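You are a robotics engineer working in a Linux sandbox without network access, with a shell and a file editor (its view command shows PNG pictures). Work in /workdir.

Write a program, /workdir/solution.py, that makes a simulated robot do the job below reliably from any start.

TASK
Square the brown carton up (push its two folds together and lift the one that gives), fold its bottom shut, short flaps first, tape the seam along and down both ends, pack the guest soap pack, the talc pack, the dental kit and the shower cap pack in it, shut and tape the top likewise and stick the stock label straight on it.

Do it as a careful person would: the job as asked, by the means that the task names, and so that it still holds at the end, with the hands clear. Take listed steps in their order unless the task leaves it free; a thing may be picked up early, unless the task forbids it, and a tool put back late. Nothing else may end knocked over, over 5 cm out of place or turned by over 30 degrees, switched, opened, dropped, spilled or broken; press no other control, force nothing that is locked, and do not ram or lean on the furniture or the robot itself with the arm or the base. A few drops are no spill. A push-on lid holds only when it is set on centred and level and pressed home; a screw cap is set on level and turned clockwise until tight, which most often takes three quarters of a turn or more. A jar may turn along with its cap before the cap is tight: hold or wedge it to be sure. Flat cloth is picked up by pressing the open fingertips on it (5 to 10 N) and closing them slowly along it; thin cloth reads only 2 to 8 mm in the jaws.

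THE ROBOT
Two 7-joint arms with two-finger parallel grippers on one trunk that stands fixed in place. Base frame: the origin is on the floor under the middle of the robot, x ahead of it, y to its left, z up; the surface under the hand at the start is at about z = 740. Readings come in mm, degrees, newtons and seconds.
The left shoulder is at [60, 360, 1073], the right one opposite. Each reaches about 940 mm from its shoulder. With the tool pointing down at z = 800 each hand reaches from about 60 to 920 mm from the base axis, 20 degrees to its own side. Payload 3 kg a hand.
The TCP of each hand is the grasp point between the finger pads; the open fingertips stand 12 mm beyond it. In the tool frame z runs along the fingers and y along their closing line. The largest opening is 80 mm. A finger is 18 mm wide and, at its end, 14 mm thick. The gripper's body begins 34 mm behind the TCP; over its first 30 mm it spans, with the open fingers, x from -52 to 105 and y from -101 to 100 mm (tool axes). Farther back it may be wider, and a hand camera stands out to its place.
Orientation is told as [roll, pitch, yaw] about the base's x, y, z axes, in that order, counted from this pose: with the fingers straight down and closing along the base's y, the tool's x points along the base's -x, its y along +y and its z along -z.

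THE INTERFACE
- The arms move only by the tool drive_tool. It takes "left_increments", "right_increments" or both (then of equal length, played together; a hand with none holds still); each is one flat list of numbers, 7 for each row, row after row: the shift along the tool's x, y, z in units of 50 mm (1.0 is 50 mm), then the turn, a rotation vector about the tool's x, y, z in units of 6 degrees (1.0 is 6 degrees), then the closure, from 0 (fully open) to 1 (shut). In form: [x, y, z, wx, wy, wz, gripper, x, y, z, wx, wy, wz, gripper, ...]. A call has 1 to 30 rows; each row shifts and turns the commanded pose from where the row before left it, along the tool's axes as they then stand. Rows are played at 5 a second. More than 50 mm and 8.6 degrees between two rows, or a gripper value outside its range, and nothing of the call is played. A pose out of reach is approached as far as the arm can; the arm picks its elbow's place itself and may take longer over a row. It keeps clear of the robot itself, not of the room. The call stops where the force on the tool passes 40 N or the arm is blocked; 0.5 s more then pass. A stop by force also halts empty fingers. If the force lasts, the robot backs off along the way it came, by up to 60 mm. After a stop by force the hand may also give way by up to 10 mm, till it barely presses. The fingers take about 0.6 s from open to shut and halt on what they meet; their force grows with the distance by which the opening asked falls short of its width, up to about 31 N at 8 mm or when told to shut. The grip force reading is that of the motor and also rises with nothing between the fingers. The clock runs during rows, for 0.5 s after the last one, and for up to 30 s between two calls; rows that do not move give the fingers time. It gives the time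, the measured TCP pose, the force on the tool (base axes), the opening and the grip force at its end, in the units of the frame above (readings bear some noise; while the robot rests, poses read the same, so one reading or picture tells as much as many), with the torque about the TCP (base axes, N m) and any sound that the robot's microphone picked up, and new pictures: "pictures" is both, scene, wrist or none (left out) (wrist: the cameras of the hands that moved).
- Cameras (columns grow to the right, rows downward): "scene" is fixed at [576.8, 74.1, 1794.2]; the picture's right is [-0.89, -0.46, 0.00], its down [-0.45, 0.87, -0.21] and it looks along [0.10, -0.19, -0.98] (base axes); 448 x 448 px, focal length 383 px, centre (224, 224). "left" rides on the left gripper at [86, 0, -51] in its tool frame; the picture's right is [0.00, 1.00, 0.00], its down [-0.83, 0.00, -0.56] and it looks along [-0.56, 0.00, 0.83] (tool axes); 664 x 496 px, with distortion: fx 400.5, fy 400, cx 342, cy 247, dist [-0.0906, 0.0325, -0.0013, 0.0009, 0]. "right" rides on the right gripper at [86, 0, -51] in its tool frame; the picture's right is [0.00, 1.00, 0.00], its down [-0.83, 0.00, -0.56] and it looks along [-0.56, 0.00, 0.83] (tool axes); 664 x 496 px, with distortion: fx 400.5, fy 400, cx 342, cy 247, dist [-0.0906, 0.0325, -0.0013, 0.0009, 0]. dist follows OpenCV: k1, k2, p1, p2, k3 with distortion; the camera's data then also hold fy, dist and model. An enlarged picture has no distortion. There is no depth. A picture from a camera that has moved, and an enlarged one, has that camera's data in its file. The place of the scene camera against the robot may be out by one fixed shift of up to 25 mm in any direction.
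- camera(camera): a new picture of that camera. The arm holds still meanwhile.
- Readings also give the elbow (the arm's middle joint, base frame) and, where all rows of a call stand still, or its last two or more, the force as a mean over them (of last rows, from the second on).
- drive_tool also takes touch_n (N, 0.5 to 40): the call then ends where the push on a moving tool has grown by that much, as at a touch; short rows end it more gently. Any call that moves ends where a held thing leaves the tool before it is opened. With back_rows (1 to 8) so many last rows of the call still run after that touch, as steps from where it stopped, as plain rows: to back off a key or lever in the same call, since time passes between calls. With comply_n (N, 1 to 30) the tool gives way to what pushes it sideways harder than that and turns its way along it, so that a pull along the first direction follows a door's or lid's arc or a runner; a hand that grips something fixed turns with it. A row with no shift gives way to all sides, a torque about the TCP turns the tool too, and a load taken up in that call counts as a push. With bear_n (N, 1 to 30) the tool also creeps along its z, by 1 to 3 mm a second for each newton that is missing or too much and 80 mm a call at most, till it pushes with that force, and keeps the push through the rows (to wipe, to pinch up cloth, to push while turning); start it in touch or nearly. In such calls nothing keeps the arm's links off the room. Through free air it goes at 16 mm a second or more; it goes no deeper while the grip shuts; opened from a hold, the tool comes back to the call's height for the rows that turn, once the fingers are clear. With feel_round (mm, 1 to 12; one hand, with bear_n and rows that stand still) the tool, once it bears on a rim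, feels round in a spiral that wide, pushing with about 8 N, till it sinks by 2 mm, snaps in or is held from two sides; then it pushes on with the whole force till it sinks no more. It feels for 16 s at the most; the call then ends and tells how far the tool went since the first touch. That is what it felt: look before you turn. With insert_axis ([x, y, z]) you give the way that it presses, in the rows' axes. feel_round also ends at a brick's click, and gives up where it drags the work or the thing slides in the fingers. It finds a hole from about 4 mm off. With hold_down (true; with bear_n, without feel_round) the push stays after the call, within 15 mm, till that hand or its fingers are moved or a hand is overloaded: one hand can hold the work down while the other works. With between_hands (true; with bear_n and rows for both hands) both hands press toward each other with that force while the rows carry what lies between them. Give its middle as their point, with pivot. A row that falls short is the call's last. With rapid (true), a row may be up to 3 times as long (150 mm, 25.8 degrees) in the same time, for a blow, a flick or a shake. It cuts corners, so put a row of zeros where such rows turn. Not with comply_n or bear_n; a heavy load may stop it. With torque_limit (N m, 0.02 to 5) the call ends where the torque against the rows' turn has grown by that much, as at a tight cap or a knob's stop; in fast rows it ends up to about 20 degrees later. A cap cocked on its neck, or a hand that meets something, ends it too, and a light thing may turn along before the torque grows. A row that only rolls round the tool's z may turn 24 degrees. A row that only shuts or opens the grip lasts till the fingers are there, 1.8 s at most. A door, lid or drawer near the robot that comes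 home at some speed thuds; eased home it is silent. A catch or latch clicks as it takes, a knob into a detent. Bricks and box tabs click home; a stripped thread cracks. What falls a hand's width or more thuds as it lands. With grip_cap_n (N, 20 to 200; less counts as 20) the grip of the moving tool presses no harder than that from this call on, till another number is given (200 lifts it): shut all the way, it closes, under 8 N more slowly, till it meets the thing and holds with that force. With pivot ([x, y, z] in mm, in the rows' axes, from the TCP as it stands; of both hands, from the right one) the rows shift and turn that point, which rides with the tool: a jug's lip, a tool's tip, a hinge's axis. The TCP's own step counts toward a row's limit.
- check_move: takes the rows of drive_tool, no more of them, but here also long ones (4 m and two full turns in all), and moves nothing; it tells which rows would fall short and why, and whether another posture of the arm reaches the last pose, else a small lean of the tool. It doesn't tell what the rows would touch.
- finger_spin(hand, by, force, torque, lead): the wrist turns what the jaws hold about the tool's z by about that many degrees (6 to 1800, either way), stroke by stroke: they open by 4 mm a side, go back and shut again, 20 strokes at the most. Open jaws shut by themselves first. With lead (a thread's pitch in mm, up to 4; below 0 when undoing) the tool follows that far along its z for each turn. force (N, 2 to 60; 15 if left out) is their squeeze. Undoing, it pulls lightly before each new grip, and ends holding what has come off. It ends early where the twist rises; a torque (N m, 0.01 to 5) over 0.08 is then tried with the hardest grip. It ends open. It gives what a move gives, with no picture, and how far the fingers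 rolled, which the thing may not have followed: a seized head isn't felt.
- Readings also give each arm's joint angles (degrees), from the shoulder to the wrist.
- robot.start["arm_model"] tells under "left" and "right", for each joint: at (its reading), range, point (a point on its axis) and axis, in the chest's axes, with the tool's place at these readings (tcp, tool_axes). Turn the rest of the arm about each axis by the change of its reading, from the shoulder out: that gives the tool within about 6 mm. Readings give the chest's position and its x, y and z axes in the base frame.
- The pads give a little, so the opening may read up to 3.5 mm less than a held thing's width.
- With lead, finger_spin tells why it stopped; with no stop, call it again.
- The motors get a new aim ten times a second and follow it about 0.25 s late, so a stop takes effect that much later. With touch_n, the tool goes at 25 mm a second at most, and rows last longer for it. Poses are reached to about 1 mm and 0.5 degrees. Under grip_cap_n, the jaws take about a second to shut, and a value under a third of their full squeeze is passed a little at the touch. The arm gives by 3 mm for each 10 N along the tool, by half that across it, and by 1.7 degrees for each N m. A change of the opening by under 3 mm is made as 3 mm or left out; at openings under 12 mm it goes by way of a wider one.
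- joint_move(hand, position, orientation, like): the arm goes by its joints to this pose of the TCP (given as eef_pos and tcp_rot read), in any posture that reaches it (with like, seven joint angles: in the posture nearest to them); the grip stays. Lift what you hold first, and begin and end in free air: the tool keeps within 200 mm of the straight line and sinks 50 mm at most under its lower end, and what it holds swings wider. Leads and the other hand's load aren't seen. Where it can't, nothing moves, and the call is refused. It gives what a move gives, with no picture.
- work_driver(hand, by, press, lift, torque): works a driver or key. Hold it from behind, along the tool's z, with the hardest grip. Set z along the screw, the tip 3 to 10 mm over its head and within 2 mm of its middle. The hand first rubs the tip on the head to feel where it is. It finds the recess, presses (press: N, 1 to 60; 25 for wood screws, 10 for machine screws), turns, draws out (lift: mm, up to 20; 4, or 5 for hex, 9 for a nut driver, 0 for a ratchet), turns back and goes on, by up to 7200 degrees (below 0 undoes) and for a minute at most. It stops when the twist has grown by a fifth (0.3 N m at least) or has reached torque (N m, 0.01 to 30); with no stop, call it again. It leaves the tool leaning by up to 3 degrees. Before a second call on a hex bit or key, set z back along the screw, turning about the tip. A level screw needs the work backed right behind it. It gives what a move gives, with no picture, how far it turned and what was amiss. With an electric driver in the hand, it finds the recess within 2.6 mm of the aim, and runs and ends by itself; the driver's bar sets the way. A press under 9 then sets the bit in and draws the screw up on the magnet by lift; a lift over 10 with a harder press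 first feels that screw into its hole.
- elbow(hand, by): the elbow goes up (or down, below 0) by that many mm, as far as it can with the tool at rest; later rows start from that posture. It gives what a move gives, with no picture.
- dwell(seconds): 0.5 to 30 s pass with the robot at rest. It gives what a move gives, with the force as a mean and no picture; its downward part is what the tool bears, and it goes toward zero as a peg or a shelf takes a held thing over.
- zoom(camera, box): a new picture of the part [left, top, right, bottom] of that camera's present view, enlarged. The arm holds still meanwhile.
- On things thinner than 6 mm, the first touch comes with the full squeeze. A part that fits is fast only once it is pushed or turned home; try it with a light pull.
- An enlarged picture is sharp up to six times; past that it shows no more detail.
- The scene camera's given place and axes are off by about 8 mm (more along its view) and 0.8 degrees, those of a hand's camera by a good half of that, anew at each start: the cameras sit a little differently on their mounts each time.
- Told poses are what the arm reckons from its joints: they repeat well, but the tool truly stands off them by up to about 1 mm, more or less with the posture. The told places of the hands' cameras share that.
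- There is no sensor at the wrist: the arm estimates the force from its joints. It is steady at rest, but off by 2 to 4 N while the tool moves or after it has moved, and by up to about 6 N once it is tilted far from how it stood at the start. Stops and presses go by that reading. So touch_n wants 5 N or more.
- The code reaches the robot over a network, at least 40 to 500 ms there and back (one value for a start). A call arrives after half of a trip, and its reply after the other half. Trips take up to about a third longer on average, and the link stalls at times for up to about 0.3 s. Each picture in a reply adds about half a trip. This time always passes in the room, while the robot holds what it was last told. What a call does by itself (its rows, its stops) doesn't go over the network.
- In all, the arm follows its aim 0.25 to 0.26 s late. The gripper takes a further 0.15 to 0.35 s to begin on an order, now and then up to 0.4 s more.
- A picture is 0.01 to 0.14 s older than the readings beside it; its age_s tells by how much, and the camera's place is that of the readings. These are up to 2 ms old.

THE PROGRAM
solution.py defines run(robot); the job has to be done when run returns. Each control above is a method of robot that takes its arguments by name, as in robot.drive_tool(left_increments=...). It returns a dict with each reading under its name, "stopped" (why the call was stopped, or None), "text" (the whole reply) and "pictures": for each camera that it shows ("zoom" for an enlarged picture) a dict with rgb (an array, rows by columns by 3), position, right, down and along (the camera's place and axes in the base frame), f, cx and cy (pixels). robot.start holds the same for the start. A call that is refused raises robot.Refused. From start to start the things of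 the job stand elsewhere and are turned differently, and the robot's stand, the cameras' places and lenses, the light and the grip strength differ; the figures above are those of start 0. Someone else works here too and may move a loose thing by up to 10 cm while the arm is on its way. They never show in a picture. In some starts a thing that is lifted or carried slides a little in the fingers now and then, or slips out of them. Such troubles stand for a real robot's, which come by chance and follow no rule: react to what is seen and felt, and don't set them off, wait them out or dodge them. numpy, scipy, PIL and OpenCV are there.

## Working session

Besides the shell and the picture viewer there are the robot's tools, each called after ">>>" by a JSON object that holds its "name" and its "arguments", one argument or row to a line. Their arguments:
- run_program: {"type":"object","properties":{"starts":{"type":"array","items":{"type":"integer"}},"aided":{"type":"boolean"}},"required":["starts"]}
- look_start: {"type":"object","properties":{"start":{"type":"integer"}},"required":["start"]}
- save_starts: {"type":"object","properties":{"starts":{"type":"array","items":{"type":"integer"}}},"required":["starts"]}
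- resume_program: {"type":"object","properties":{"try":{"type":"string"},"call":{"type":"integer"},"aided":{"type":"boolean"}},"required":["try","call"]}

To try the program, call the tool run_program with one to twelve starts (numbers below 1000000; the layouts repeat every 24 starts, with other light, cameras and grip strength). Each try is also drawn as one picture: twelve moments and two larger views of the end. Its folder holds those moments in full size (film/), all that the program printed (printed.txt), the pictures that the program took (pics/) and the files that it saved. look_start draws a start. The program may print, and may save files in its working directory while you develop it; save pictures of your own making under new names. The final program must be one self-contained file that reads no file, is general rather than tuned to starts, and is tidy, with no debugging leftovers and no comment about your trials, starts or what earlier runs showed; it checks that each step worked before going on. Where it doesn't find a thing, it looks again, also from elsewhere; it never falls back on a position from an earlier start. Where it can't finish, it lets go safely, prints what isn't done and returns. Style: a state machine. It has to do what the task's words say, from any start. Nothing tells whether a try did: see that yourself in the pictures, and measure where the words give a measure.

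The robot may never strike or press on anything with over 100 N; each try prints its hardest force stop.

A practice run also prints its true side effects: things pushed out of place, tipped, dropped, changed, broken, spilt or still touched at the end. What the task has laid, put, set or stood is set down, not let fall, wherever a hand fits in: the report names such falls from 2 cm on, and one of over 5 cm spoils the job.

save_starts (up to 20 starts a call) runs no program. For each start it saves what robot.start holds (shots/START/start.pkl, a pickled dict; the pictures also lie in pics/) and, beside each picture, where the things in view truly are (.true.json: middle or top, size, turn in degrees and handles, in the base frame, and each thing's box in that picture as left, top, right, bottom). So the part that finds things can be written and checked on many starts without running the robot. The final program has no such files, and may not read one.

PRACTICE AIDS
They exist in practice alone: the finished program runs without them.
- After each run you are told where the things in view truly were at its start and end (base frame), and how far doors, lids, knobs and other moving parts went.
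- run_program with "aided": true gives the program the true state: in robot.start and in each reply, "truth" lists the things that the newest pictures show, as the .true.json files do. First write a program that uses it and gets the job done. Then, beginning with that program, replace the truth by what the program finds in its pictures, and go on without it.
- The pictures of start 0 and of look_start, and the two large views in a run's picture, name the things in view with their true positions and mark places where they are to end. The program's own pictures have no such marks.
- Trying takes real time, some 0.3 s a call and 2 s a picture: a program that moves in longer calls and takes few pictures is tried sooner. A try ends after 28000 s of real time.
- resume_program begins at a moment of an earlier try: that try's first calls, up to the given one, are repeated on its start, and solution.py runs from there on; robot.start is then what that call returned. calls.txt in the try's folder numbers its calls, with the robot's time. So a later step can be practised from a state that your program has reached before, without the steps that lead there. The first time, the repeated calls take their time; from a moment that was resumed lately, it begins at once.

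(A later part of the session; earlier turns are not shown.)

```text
truly, at the start (base frame, mm): brown carton middle [710.0, -209.0, 742.0], turned -76.0 degrees; guest soap pack middle [509.0, 207.0, 756.0], turned -33.0 degrees; brown carton inside top [667.0, -220.0, 818.0], turned -76.0 degrees; talc pack middle [645.0, 209.0, 757.0], turned -112.0 degrees; dental kit middle [650.0, 11.0, 754.0], turned -108.0 degrees; shower cap pack middle [761.0, 169.0, 754.0], turned -52.0 degrees; stock label middle [768.0, 42.0, 815.0], turned -95.0 degrees; brown carton back bottom flap middle [660.0, -376.0, 751.0], turned to 0.0 degrees (shut 90.0, open 0.0); brown carton front bottom flap middle [624.0, -231.0, 742.0], turned to 0.0 degrees (shut 90.0, open 0.0); brown carton left bottom flap middle [620.0, -196.0, 748.0], turned to 0.0 degrees (shut 90.0, open 0.0); brown carton back wall middle [746.0, -355.0, 751.0], turned to 178.0 degrees (shut 90.0, open 0.0); brown carton left wall middle [702.0, -175.0, 748.0], turned to 2.0 degrees (shut 90.0, open 0.0); brown carton back top flap middle [833.0, -334.0, 751.0], turned to 0.0 degrees (shut 90.0, open 0.0); brown carton front top flap middle [797.0, -188.0, 742.0], turned to 0.0 degrees (shut 90.0, open 0.0); brown carton left top flap middle [784.0, -155.0, 748.0], turned to 0.0 degrees (shut 90.0, open 0.0); blue tape gun middle [682.0, -580.0, 769.0], turned 21.0 degrees
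truly, at the end (base frame, mm): brown carton middle [605.0, -233.0, 792.0], turned -174.0 degrees; stock label middle [596.0, -120.0, 845.0], turned -84.0 degrees; brown carton front top flap middle [601.0, -195.0, 843.0], turned to 90.2 degrees (shut 90.0, open 0.0); brown carton back top flap middle [591.0, -119.0, 843.0], turned to 90.2 degrees (shut 90.0, open 0.0); brown carton back wall middle [587.0, -81.0, 792.0], turned to 90.9 degrees (shut 90.0, open 0.0); brown carton left top flap middle [669.0, -150.0, 839.0], turned to 89.9 degrees (shut 90.0, open 0.0); brown carton right top flap middle [522.0, -164.0, 839.0], turned to 89.9 degrees (shut 90.0, open 0.0); brown carton left wall middle [707.0, -145.0, 792.0], turned to 89.1 degrees (shut 90.0, open 0.0); label feeder middle [794.0, 40.0, 777.0], turned -95.0 degrees; brown carton right wall middle [484.0, -168.0, 792.0], turned to 89.1 degrees (shut 90.0, open 0.0); brown carton front bottom flap middle [601.0, -195.0, 742.0], turned to 90.0 degrees (shut 90.0, open 0.0); brown carton back bottom flap middle [591.0, -119.0, 742.0], turned to 90.0 degrees (shut 90.0, open 0.0); blue tape gun middle [692.0, -577.0, 769.0], turned 20.0 degrees
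truly, parts that move: brown carton back bottom flap turns from 90 (shut) to 0 (open) degrees: 0 at the start, 0 to 90.3 on the way, 90 at the end; brown carton front bottom flap turns from 90 (shut) to 0 (open) degrees: 0 at the start, 0 to 90.3 on the way, 90 at the end; brown carton left bottom flap turns from 90 (shut) to 0 (open) degrees: 0 at the start, 0 to 144.3 on the way, 89.7 at the end; brown carton back wall turns from 90 (shut) to 0 (open) degrees: 178 at the start, 45 to 178 on the way, 90.9 at the end; brown carton left wall turns from 90 (shut) to 0 (open) degrees: 2 at the start, 2 to 135 on the way, 89.1 at the end; brown carton back top flap turns from 90 (shut) to 0 (open) degrees: 0 at the start, -75.4 to 90.3 on the way, 90.2 at the end; brown carton front top flap turns from 90 (shut) to 0 (open) degrees: 0 at the start, -75 to 90.3 on the way, 90.2 at the end; brown carton left top flap turns from 90 (shut) to 0 (open) degrees: 0 at the start, -75.5 to 138.7 on the way, 89.9 at the end

start 134: the program ran to its end; ended at 937 s after 442 calls; force stops 0; side effects: none; picture: runs/106_start134/film.png
truly, at the start (base frame, mm): brown carton middle [617.0, -159.0, 742.0], turned -109.0 degrees; guest soap pack middle [512.0, 101.0, 756.0], turned -105.0 degrees; brown carton inside top [575.0, -144.0, 818.0], turned -109.0 degrees; talc pack middle [754.0, 230.0, 757.0], turned 79.0 degrees; dental kit middle [659.0, 90.0, 754.0], turned 25.0 degrees; shower cap pack middle [613.0, 194.0, 754.0], turned -9.0 degrees; stock label middle [801.0, 35.0, 815.0], turned -65.0 degrees; brown carton back wall middle [569.0, -300.0, 751.0], turned to 178.0 degrees (shut 90.0, open 0.0); brown carton back top flap middle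 [653.0, -329.0, 751.0], turned to 0.0 degrees (shut 90.0, open 0.0); brown carton back bottom flap middle [485.0, -272.0, 751.0], turned to 0.0 degrees (shut 90.0, open 0.0); brown carton front top flap middle [701.0, -187.0, 742.0], turned to 0.0 degrees (shut 90.0, open 0.0); brown carton front bottom flap middle [533.0, -130.0, 742.0], turned to 0.0 degrees (shut 90.0, open 0.0); brown carton left wall middle [629.0, -125.0, 748.0], turned to 2.0 degrees (shut 90.0, open 0.0); brown carton left top flap middle [709.0, -153.0, 748.0], turned to 0.0 degrees (shut 90.0, open 0.0); brown carton left bottom flap middle [548.0, -98.0, 748.0], turned to 0.0 degrees (shut 90.0, open 0.0); blue tape gun middle [684.0, -555.0, 769.0], turned 32.0 degrees
truly, at the end (base frame, mm): brown carton middle [603.0, -269.0, 792.0], turned -178.0 degrees; stock label middle [610.0, -153.0, 845.0], turned -88.0 degrees; brown carton front top flap middle [602.0, -231.0, 843.0], turned to 90.2 degrees (shut 90.0, open 0.0); brown carton back top flap middle [597.0, -153.0, 843.0], turned to 90.2 degrees (shut 90.0, open 0.0); brown carton back wall middle [596.0, -115.0, 792.0], turned to 91.1 degrees (shut 90.0, open 0.0); brown carton left top flap middle [673.0, -191.0, 839.0], turned to 89.9 degrees (shut 90.0, open 0.0); brown carton right top flap middle [526.0, -193.0, 839.0], turned to 89.9 degrees (shut 90.0, open 0.0); blue tape gun middle [689.0, -552.0, 769.0], turned 30.0 degrees; brown carton left wall middle [712.0, -189.0, 792.0], turned to 88.9 degrees (shut 90.0, open 0.0); brown carton right wall middle [488.0, -195.0, 792.0], turned to 88.9 degrees (shut 90.0, open 0.0); brown carton front bottom flap middle [602.0, -231.0, 742.0], turned to 90.0 degrees (shut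 90.0, open 0.0); brown carton back bottom flap middle [597.0, -153.0, 742.0], turned to 90.0 degrees (shut 90.0, open 0.0); label feeder middle [824.0, 46.0, 777.0], turned -65.0 degrees
truly, parts that move: brown carton back wall turns from 90 (shut) to 0 (open) degrees: 178 at the start, 45 to 178 on the way, 91.1 at the end; brown carton back top flap turns from 90 (shut) to 0 (open) degrees: 0 at the start, -74.8 to 90.3 on the way, 90.2 at the end; brown carton back bottom flap turns from 90 (shut) to 0 (open) degrees: 0 at the start, 0 to 90.3 on the way, 90 at the end; brown carton front top flap turns from 90 (shut) to 0 (open) degrees: 0 at the start, -74.4 to 90.3 on the way, 90.2 at the end; brown carton front bottom flap turns from 90 (shut) to 0 (open) degrees: 0 at the start, -0.1 to 90.3 on the way, 90 at the end; brown carton left wall turns from 90 (shut) to 0 (open) degrees: 2 at the start, 2 to 135 on the way, 88.9 at the end; brown carton left top flap turns from 90 (shut) to 0 (open) degrees: 0 at the start, -74.8 to 138.8 on the way, 89.9 at the end; brown carton left bottom flap turns from 90 (shut) to 0 (open) degrees: 0 at the start, 0 to 142.3 on the way, 89.7 at the end
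Trouble in pack: stopped in row 8 (left hand): the held thing left the tool; the commanded pose is now the measured one

start 135: the program ran to its end; ended at 1040 s after 460 calls; force stops 0; side effects: none; picture: runs/106_start135/film.png
truly, at the start (base frame, mm): brown carton middle [620.0, -314.0, 742.0], turned -94.0 degrees; guest soap pack middle [531.0, -100.0, 756.0], turned 155.0 degrees; brown carton inside top [576.0, -310.0, 818.0], turned -94.0 degrees; talc pack middle [699.0, 97.0, 757.0], turned -67.0 degrees; dental kit middle [698.0, -131.0, 754.0], turned 23.0 degrees; shower cap pack middle [603.0, 108.0, 754.0], turned -85.0 degrees; stock label middle [818.0, 18.0, 815.0], turned -114.0 degrees; brown carton back bottom flap middle [520.0, -456.0, 751.0], turned to 0.0 degrees (shut 90.0, open 0.0); brown carton front bottom flap middle [532.0, -307.0, 742.0], turned to 0.0 degrees (shut 90.0, open 0.0); brown carton left bottom flap middle [538.0, -272.0, 748.0], turned to 0.0 degrees (shut 90.0, open 0.0); brown carton back wall middle [609.0, -463.0, 751.0], turned to 178.0 degrees (shut 90.0, open 0.0); brown carton left wall middle [623.0, -279.0, 748.0], turned to 2.0 degrees (shut 90.0, open 0.0); brown carton back top flap middle [697.0, -470.0, 751.0], turned to 0.0 degrees (shut 90.0, open 0.0); brown carton front top flap middle [709.0, -320.0, 742.0], turned to 0.0 degrees (shut 90.0, open 0.0); brown carton left top flap middle [708.0, -285.0, 748.0], turned to 0.0 degrees (shut 90.0, open 0.0)
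truly, at the end (base frame, mm): brown carton middle [615.0, -222.0, 792.0], turned -179.0 degrees; stock label middle [616.0, -107.0, 845.0], turned -89.0 degrees; brown carton front top flap middle [614.0, -184.0, 843.0], turned to 90.1 degrees (shut 90.0, open 0.0); brown carton back top flap middle [611.0, -106.0, 843.0], turned to 90.2 degrees (shut 90.0, open 0.0); brown carton back wall middle [610.0, -68.0, 792.0], turned to 90.8 degrees (shut 90.0, open 0.0); brown carton left top flap middle [686.0, -144.0, 839.0], turned to 89.9 degrees (shut 90.0, open 0.0); brown carton right top flap middle [539.0, -146.0, 839.0], turned to 89.9 degrees (shut 90.0, open 0.0); brown carton left wall middle [724.0, -143.0, 792.0], turned to 89.2 degrees (shut 90.0, open 0.0); brown carton right wall middle [501.0, -147.0, 792.0], turned to 89.2 degrees (shut 90.0, open 0.0); brown carton back bottom flap middle [611.0, -106.0, 742.0], turned to 90.0 degrees (shut 90.0, open 0.0); label feeder middle [841.0, 7.0, 777.0], turned -114.0 degrees; leaflet middle [963.0, -303.0, 873.0], turned -91.0 degrees
truly, parts that move: brown carton back bottom flap turns from 90 (shut) to 0 (open) degrees: 0 at the start, 0 to 90.3 on the way, 90 at the end; brown carton front bottom flap turns from 90 (shut) to 0 (open) degrees: 0 at the start, -0.1 to 90.3 on the way, 90 at the end; brown carton left bottom flap turns from 90 (shut) to 0 (open) degrees: 0 at the start, 0 to 143.8 on the way, 89.7 at the end; brown carton back wall turns from 90 (shut) to 0 (open) degrees: 178 at the start, 45 to 178 on the way, 90.8 at the end; brown carton left wall turns from 90 (shut) to 0 (open) degrees: 2 at the start, 2 to 135 on the way, 89.2 at the end; brown carton back top flap turns from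 90 (shut) to 0 (open) degrees: 0 at the start, -75 to 90.3 on the way, 90.2 at the end; brown carton front top flap turns from 90 (shut) to 0 (open) degrees: 0 at the start, -73.1 to 90.3 on the way, 90.1 at the end; brown carton left top flap turns from 90 (shut) to 0 (open) degrees: 0 at the start, -75.2 to 138.8 on the way, 89.9 at the end
Trouble in clear_space: the talc pack is not in the fingers
```

```bash
cd /workdir; cat runs/106_start126/printed.txt; tail -30 runs/106_start126/calls.txt | cut -c1-220; echo; cat runs/106_start127/printed.txt; ls runs/106_start126/pics | tail -20; ls runs/106_start127/pics | tail -40
```

```text
Trouble in tape: stopped in row 5 (right hand): the held thing left the tool; the commanded pose is now the measured one
Not done: shut and tape the bottom; pack the talc pack; pack the guest soap pack; pack the shower cap pack; pack the dental kit; shut and tape the top; stick the label on
357 670.8 s camera
358 670.9 s camera
359 681.0 s drive_tool
360 685.7 s drive_tool
361 686.5 s drive_tool
362 687.9 s drive_tool
363 690.0 s drive_tool
364 692.2 s drive_tool
365 692.3 s camera
366 694.0 s drive_tool
367 696.8 s drive_tool
368 696.8 s camera
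369 698.1 s drive_tool
370 701.3 s drive_tool
371 701.3 s camera
372 702.7 s drive_tool
373 705.0 s drive_tool
374 705.1 s camera
375 706.4 s drive_tool
376 709.6 s drive_tool
377 709.7 s camera
378 711.0 s drive_tool
379 713.0 s drive_tool
380 713.0 s camera
381 714.6 s drive_tool
382 716.0 s drive_tool
383 717.0 s drive_tool
384 718.2 s drive_tool
385 719.5 s drive_tool
386 720.5 s drive_tool

Trouble in clear_space: stopped in row 4 (left hand): the held thing left the tool; the commanded pose is now the measured one
Trouble in tape: stopped in row 30 (right hand): the held thing left the tool; the commanded pose is now the measured one
Trouble in rake_gun: the gun's roll is out of sight or out of reach
Trouble in rake_gun: the gun's roll is out of sight or out of reach
Trouble in rake_gun: the gun's roll is out of sight or out of reach
Trouble in rake_gun: the gun's roll is out of sight or out of reach
Trouble in rake_gun: the gun's roll is out of sight or out of reach
Not done: shut and tape the bottom; pack the talc pack; pack the guest soap pack; pack the shower cap pack; pack the dental kit; shut and tape the top; stick the label on
398_left.json
398_left.png
399_right.json
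399_right.png
401_left.json
401_left.png
402_right.json
402_right.png
410_right.json
410_right.png
413_right.json
413_right.png
416_right.json
416_right.png
419_right.json
419_right.png
422_right.json
422_right.png
425_right.json
425_right.png
377_right.json
377_right.png
380_right.json
380_right.png
383_right.json
383_right.png
386_right.json
386_right.png
389_right.json
389_right.png
392_right.json
392_right.png
396_left.json
396_left.png
397_right.json
397_right.png
399_left.json
399_left.png
400_right.json
400_right.png
403_left.json
403_left.png
404_right.json
404_right.png
406_left.json
406_left.png
407_right.json
407_right.png
415_right.json
415_right.png
418_right.json
418_right.png
421_right.json
421_right.png
424_right.json
424_right.png
428_right.json
428_right.png
431_right.json
431_right.png
```

View /workdir/runs/106_start126/film.png

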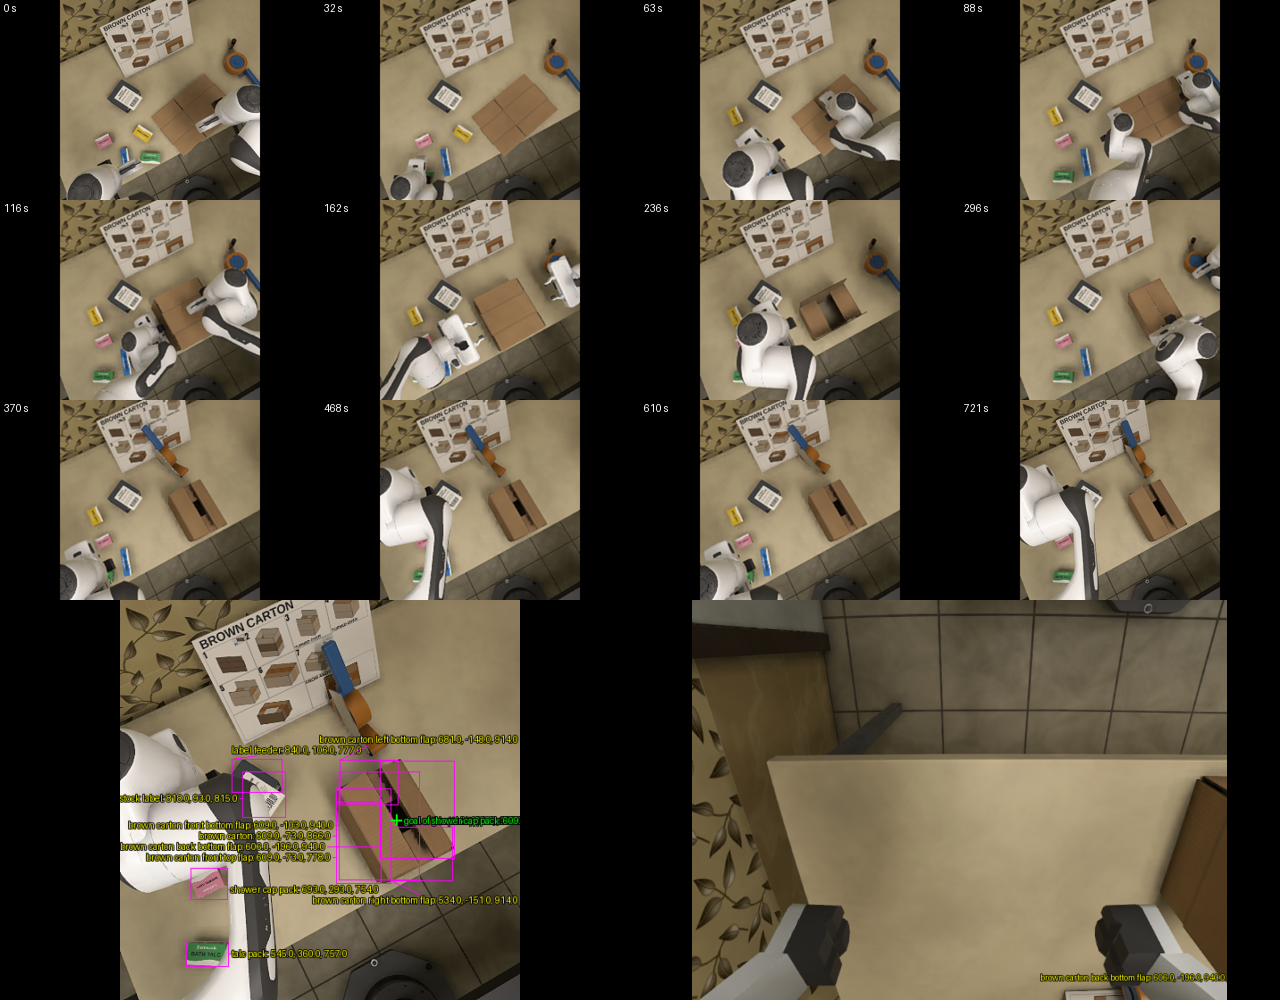

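View /workdir/runs/106_start127/film.png

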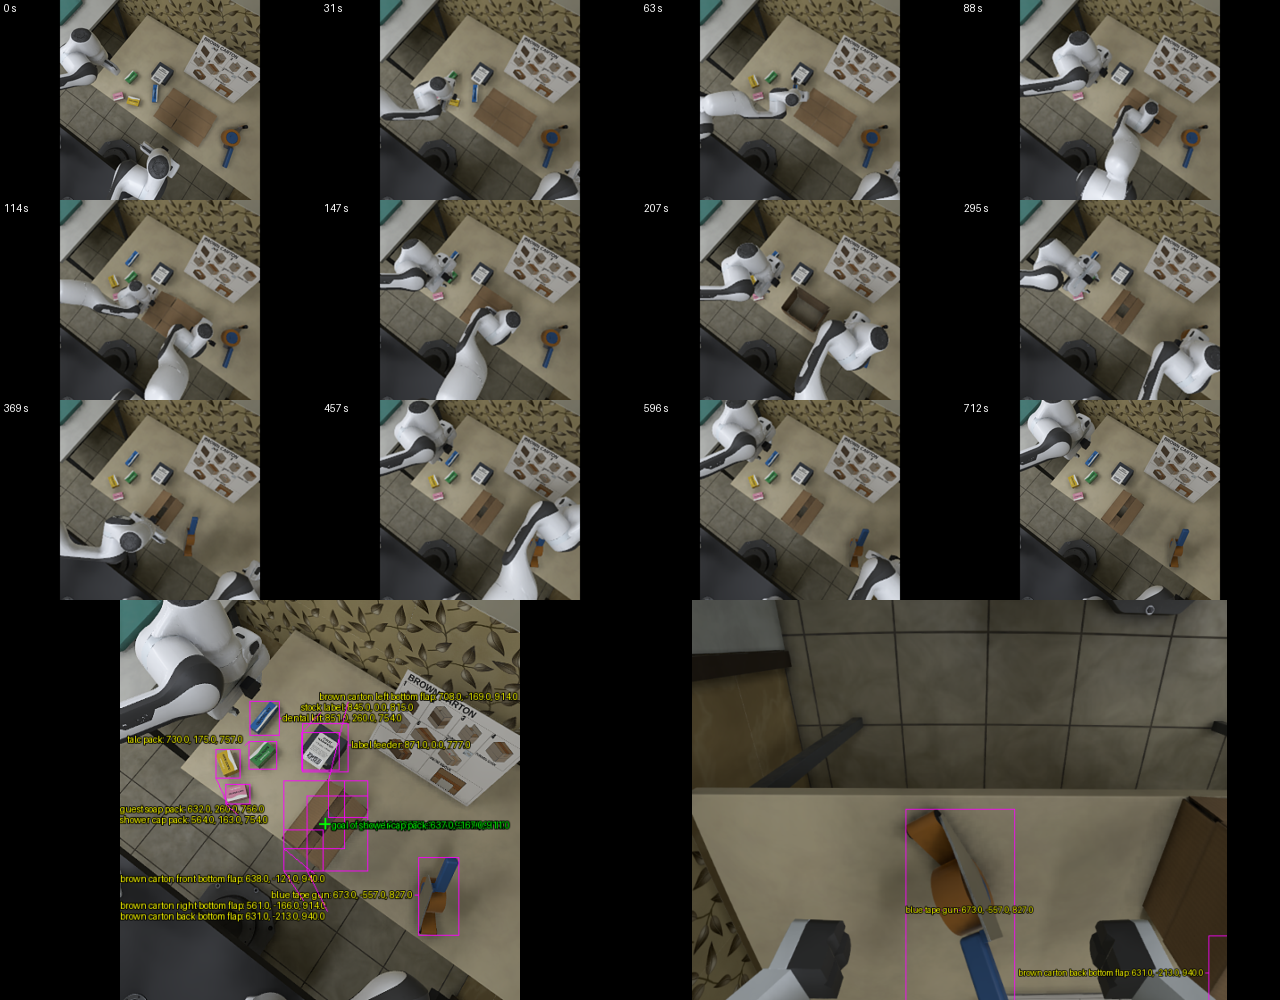

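```bash
cd /workdir; sed -n 1560,1904p solution.py
```

```text
        views = self.find_carton()
        if self.flap_edges(views, -60, -20) < 0.045:
            return "splay"
        return "pack" if self.across else "turn_carton"

    # ------------------------------------------------------------ tape

    def look_at_gun(self):
        """Brings the right hand over the gun and looks at it from there, till it lies where it was taken to be."""
        arms, table = self.arms, self.table
        for _ in range(4):
            hover = lookout(table.gun[0, 3] - 50, table.gun[1, 3], TABLE + 250, 0, 0)
            self.cross_over("right", hover, jaws=80)
            hover = arms.aim["right"]
            seen, table.gun_upturned = self.search(
                "tape gun", lambda views: find_gun(views, table.front, table.gun), arms.look("right"), "right")
            moved, table.gun = gap(seen, table.gun)[0], seen
            if moved < 60 and arms.aim["right"] is hover:
                return

    def grasp_gun(self, grasp, shut_to=0):
        self.arms.travel({"right": raised(grasp, 200)})
        self.pick("right", grasp, 56, 23.5, "gun's handle", shut_to)

    def take_gun(self):
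        """Takes the gun by its handle, with a finger against the roll: so it does not twist in the grip."""
        arms, table, rested, self.tape_ran = self.arms, self.table, self.table.gun, False
        self.look_at_gun()
        steps = table.fetching(table.gun, self.carton_box())
        if table.gun_upturned or steps is None or gap(steps[0], gun_grasp())[1] > 90:
            raise Trouble("the tape gun cannot be taken as it lies")
        if max(gap(table.gun, rested)) > 15:
            self.gun_place = table.gun
        self.grasp_gun(table.gun @ steps[0])
        self.grip = shifted(steps[0], 9.5 * EX)
        arms.jaws(27, "right")
        arms.go({"right": table.gun @ shifted(self.grip, 5 * EX)}, step=3, rest=1)
        arms.jaws(0, "right")
        return "tape"

    def station(self, gun):
        """A frame of the lying gun as the arguments of gun_pose."""
        local = inverse(self.carton) @ gun
        x, y, z = apply(local, ROLLER)
        return x, z, -yaw_of(local), y, 0

    def swing(self, *stations):
        """Carries the gun through these stations, low over the table and clear of the board and the carton."""
        shape, way = np.vstack([GUN_SHAPE, apply(self.grip, HAND_SHAPE)]), []
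        for station in np.vstack([np.linspace(a, b, 16) for a, b in zip(stations, stations[1:])]):
            T = self.carton @ gun_pose(*station)
            T = raised(T, lack(apply(T, shape)[:, 2].min(), TABLE + 18))
            T = shifted(T, -lack(room(apply(T, shape), *self.table.board), 4) * EX)
            while room(apply(T, shape), *self.carton_box()) < 10:
                T = shifted(T, -5 * self.carton[:3, 1])
            way.append(T @ self.grip)
        self.arms.travel({"right": way})

    def put_gun_back(self, *stations):
        self.arms.travel({"right": self.carton @ gun_pose(*stations[0]) @ self.grip}, step=30)
        self.swing(*stations, self.station(self.table.gun))
        self.set_down("right", self.table.gun @ self.grip)

    def measure_grip(self):
        """Looks how the gun truly sits in the fingers, and tells whether it is held well enough to tape with."""
        view, gun = *self.arms.look("right"), self.arms.at("right") @ inverse(self.grip)
        slip, handle_score = find_slip(view, gun)
        slide, plate_score = find_slide(view, gun @ slip)
        plate_hidden = gap(self.grip, gun_grasp())[1] > 6
        seated = handle_score > SURE["handle"] and (plate_hidden or plate_score > SURE["side plate"])
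        shift = slip @ pose(slide * EX) if seated else pose(find_long_slide(view, gun) * EX)
        self.grip = inverse(shift) @ self.grip
        self.held["right"] = self.table.gun @ self.grip
        return seated and self.grip[2, 3] < gun_grasp()[2, 3] + 10

    def check_grip(self):
        if not self.measure_grip():
            raise Trouble("the gun has slipped in the fingers")

    def weak_grip(self):
        return self.arms.now["right_grip_force"] < 28

    def roller(self, x, height, pitch):
        return self.carton @ gun_pose(x, self.rim + height, pitch) @ self.grip

    def roll(self, *stations, step):
        self.arms.go({"right": [self.roller(*station) for station in stations]}, step=step, spin=3, rest=2)

    def tape_wall(self, end, pitch, first, last):
        """Rolls the tape onto the far (1) or near (-1) end wall between two heights, and tells whether it ran whole.

        The tape is heard as it sticks. In a weak grip the gun twists under the push, so the hand has to go farther.
        """
        arms = self.arms

        def push(depth, height):
            """Aims the roller so deep into the wall, and tells how often the tape was heard meanwhile."""
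            earlier = arms.heard.count("rip")
            self.roll((end * (124 - depth), height, pitch + end * max(depth, 0) / 3), step=3)
            return arms.heard.count("rip") - earlier

        push(-10, first)
        idle, give = arms.force("left"), 4 if self.weak_grip() else 0
        touch = next((depth for depth in range(-2, 23, 2) if push(depth, first)), None)
        if touch is None:
            raise Trouble("the tape does not stick to the carton")
        for depth in range(touch + 2, touch + 5 + give, 2):
            push(depth, first)
            if end * (idle - arms.force("left")) @ self.carton[:3, 0] > 2:
                break
        stuck = arms.heard.count("rip")
        for depth in range(depth + give, depth + give + 11, 2):
            if push(depth, last):
                push(depth + give / 2, last)
                return arms.heard.partition("snap")[0].count("rip") > stuck
        raise Trouble("the tape does not run along the wall")

    def cut_tape(self):
        """Tips the gun about its roller till the blade meets the near wall, draws it back and tells its pitch."""
        arms = self.arms
        x, _, z = apply(inverse(self.carton) @ arms.aim["right"] @ inverse(self.grip), ROLLER)
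        arms.heard = ""
        for pitch in range(40, 61, 4):
            x += 0.7 if self.weak_grip() else 0
            self.roll((x, z - self.rim, pitch), step=4)
            if "snap" in arms.heard:
                break
        self.roll((-148, -LEG, pitch), step=8)
        return pitch

    def tape(self):
        """Rolls the tape up the far end, along the seam and down the near end, and cuts it there."""
        arms, roller, roll = self.arms, self.roller, self.roll

        def side_hold(height):
            return self.carton @ tip_pose([21, 55, self.rim + height], inward("left", 45, EY), [0, 0, 4])

        beside = 145, self.rim - LEG, 90, -125, 90
        self.swing(self.station(self.table.gun), (150, 0, 90, -390, 30), beside)
        arms.travel({"right": roller(140, -LEG, 90)}, step=30)
        if not self.measure_grip():
            self.put_gun_back(beside, (60, 0, 90, -400, 90), (60, 0, 90, -400, 30))
            raise Trouble("the gun had slipped in the fingers and is laid down")
        self.tape_wall(1, 90, -LEG, -18)
        arms.heard = ""
        roll((134, -18, 90), (134, 8, 90), (122, 20, 85), (104, 20, 80), step=6)
        self.check_grip()
        top = -arms.press("right", lambda depth: roller(104, -depth, 80), -EZ, 11, 2.2, -18, 4)
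        roll((31, top, 80), step=8)
        start = arms.aim["left"]
        arms.go({"left": [shifted(start, (-10, 0, 40)), shifted(start, (-10, 150, 80)),
                          shifted(side_hold(39), (0, 40, 20)), side_hold(24)]}, jaws=80)
        arms.press("left", lambda depth: side_hold(-depth), -EZ, 12, 4, -15, 2)
        roll((-19, top, 75), (-60, top, 65), (-102, top + 1, 55), step=8)
        pitches, sag = ((24, 28, 33, 38), 7) if self.weak_grip() else ((33, 38), 0)
        pitch = min(pitches, key=lambda pitch: cramping(self.carton, self.rim, pitch))
        roll((-106, 19, 48), (-124, 17, 38), (-135, 2, max(33, pitch)), (-135, sag - 21, pitch), step=6)
        self.check_grip()
        self.tape_ran = self.tape_wall(-1, pitch, sag - 21, sag - LEG)
        pitch = self.cut_tape()
        arms.travel({"left": [raised(arms.aim["left"], 40), shifted(arms.aim["left"], (0, 170, 110))]})
        beside = -148, self.rim - LEG, pitch, -140, 90
        arms.travel({"right": self.carton @ gun_pose(*beside) @ self.grip}, step=30)
        self.measure_grip()
        self.put_gun_back(beside)
        return "check_gun"

    def check_gun(self):
        """Looks whether the gun lies in its place, and if not, how to get it there."""
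        table = self.table
        try:
            self.look_at_gun()
        except Trouble:
            return "rake_gun"
        length, angle = gap(table.gun, self.gun_place)
        if length < 25 and angle < 15 and not table.gun_upturned:
            return "check_tape"
        if table.gun_room([table.gun], self.carton_box()) < 5:
            return "rake_gun"
        return "turn_gun_over" if table.gun_upturned else "fetch_gun"

    def fetch_gun(self):
        """Carries a gun that has fallen back to its place; just over the table, if nothing is in the way."""
        table = self.table
        steps = table.fetching(self.gun_place, self.carton_box())
        if steps is None:
            return "rake_gun"
        grip, goal = steps
        start, end = table.gun @ grip, goal @ grip
        way = glide(start, end, "right")
        free = table.gun_room([way(share) @ inverse(grip) for share in np.linspace(0, 1, 20)], self.carton_box()) > 5
        self.grasp_gun(start)
        self.arms.travel({"right": [raised(T, 18 if free else self.rim + 70) for T in (start, end)]}, step=25)
        self.set_down("right", end)
        table.gun = goal
        return "check_gun"

    def turn_gun_over(self):
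        """Turns the gun end over end by its handle, which pivots in a light grip while the nose rests on the table."""
        arms, table = self.arms, self.table
        steps = table.turning_over(self.gun_place, self.carton_box())
        if steps is None:
            return "rake_gun"
        up, over, down = steps
        self.grasp_gun(up[0], 19.5)
        arms.go({"right": up}, step=20)
        arms.jaws(0, "right")
        table.gun = self.gun_place
        arms.go({"right": over[:2]}, step=20, spin=6, exact=False)
        arms.go({"right": over[2]}, step=8)
        arms.jaws(19.5, "right")
        arms.go({"right": down}, step=20)
        arms.jaws(56, "right")
        del self.held["right"]
        arms.travel({"right": raised(down[-1], 100)})
        return "check_gun"

    def rake_gun(self):
        """Draws a gun that lies hemmed in, or leans on something, into the open with the fingertips on its roll."""
        arms, table = self.arms, self.table
        self.rise(*HANDS)
        views = self.find_carton()
        for poses in LOOKOUTS[:3]:
            arms.travel(poses)
            views += arms.look(*HANDS)
        gun, upturned, score = find_gun(views, table.front, table.gun)
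        if score > SURE["tape gun"]:
            points, bearing = apply(gun, drum(33.5, -10 if upturned else 10, 34, 50)), {}
        else:
            points, bearing = find_roll(views, table.front), {"bear_n": 9}
        steps = table.raking(points, self.carton_box())
        if steps is None:
            raise Trouble("the gun's roll is out of sight or out of reach")
        touch, roll = steps
        self.cross_over("right", raised(touch, 60), jaws=0)
        if not arms.go({"right": raised(touch, TABLE + 10 - roll[2])}, step=5, touch_n=8):
            raise Trouble("the fingers have missed the gun's roll")
        arms.go({"right": raised(arms.aim["right"], -4)})
        spots = [np.minimum(roll[:2], self.carton[:2, 3] + (230, -260)),
                 (table.front + 130, max(-700, min(roll[1] - 120, self.carton[1, 3] - 400)))]
        way = [shifted(arms.aim["right"], (x - roll[0], y - roll[1], 0)) for x, y in spots]
        for T in arms.paths({"right": way}, 40, 8)["right"][1:]:
            arms.go({"right": T}, step=10, exact=False, **bearing)
            if arms.at("right")[2, 3] < TABLE + 45:
                break
        arms.aim["right"] = arms.at("right")
        self.rise("right")
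        table.gun = on_table(*arms.aim["right"][:2, 3], -90)
        return "check_gun"

    def check_tape(self):
        self.shape = "shut" if self.tape_ran and not self.bottom_up else "open"
        views = self.find_carton()
        if not self.tape_ran or self.shows(views, "orange", (-105, 105), (-8, 8), self.rim) < 0.75:
            return "check_place"
        self.tick("shut and tape the bottom" if self.bottom_up else "shut and tape the top")
        return "flip" if self.bottom_up else "take_label"

    # ------------------------------------------------------------ label

    def take_label(self):
        """Peels the label off the feeder by its free end."""
        arms, table = self.arms, self.table
        self.make_way()

        def at_feeder(*stations):
            return {"left": [table.feeder @ pose([x, 0, LABEL_HEIGHT + z], LABEL_HAND) for x, z in stations]}

        for _ in range(4):
            arms.travel(at_feeder((-120, 150), (-120, 70)), jaws=80)
            hover = arms.aim["left"]
            seen, = self.search("label feeder", lambda views: find_feeder(views, table.front, table.feeder),
                                arms.look("left"), "left")
            moved, table.feeder = max(gap(seen, table.feeder)), seen
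            if moved < 15 and arms.aim["left"] is hover:
                break
        arms.go(at_feeder((-80, 4)), step=20, jaws=36)
        if arms.go(at_feeder((-54, 4)), step=8, rest=1, touch_n=10):
            raise Trouble("the fingers met something in front of the label")
        arms.go(at_feeder((-48, 14)), step=3, jaws=16, rest=1)
        arms.go(at_feeder((-41, 19)), step=3, rest=1)
        arms.jaws(0, "left")
        arms.travel(at_feeder((-36, 30), (-28, 45), (-15, 65), (0, 85), (0, 110), (-20, 150)), step=6)
        arms.travel(at_feeder((-100, 150)), step=15)
        bed = apply(table.feeder, grid(range(0, 50, 3), range(-10, 35, 3), [LABEL_HEIGHT]))
        if colour_share(arms.look("left"), bed, "white", "light") > 0.7:
            raise Trouble("the label is still on the feeder")
        return "lay_label"

    def lay_label(self):
        """Bends the label onto the carton beside the seam; the right hand holds it there while the left lets go."""
        arms = self.arms

        def at_carton(*stations):
            return {"left": [self.carton @ pose([x, LABEL_LINE, self.rim + 1.5 + z], LABEL_HAND) for x, z in stations]}

        def thumb(height, away=0):
            rotation = turn(EZ, 20) @ inward("right", 50, EZ)
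            return self.carton @ tip_pose([34, LABEL_LINE - 15 - away, self.rim + height], rotation, [-9, 0, 12.5])

        arms.travel(at_carton((-5, 130)), step=25)
        arms.go(at_carton((-5, 82), (-12, 70), (-22, 55), (-31, 38), (-37, 27)), step=4, rest=2)
        arms.travel({"right": [thumb(120, 120), thumb(25, 40), thumb(15)]}, jaws=6)
        arms.press("right", lambda depth: thumb(-depth), -EZ, 9, 4, -6, 8)
        arms.go(at_carton((-35, 27)), jaws=9, rest=3)
        arms.go(at_carton((-50, 27)), step=3, rest=2)
        arms.go(at_carton((-85, 30)), step=5)
        arms.travel(at_carton((-85, 120)))
        arms.travel({"right": [thumb(25), thumb(150, 150)]})
        return "smooth_label"

    def smooth_label(self):
        """Presses the label down with the fingertips, from end to end."""
        arms = self.arms

        def tips(x, height):
            rotation = axes([sin(12), 0, -cos(12)], -EX)
            return self.carton @ tip_pose([x, LABEL_LINE, self.rim + height], rotation, [9, 0, 12.5])

        self.make_way()
        arms.travel({"left": tips(40, 60)}, jaws=26)
        depth = arms.press("left", lambda depth: tips(40, -depth), -EZ, 8, 3, -8, 8)
        arms.go({"left": [tips(x, height) for x in (20, 0, -20, -42) for height in (6, -depth, -depth, 6)]}, step=3.5)
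        arms.travel({"left": tips(-42, 100)})
        self.smoothed = True
        return "check_label"

    def check_label(self):
        views = self.find_carton()
        label = [(["white"], grid((-57, 57), (-38, 38), [self.rim]))]
        frame, score = fit(views, label, [self.carton @ pose(LABEL_LINE * EY)], 30, 20)
        if score < SURE["label"]:
            self.smoothed = False
            return "take_label"
        if not self.smoothed:
            return "smooth_label"
        if gap(frame, self.carton)[1] > 8:
            print("The label is stuck on askew.")
            return "give_up"
        self.tick("stick the label on")
        return "done"


def run(robot):
    Job(robot).run()
```

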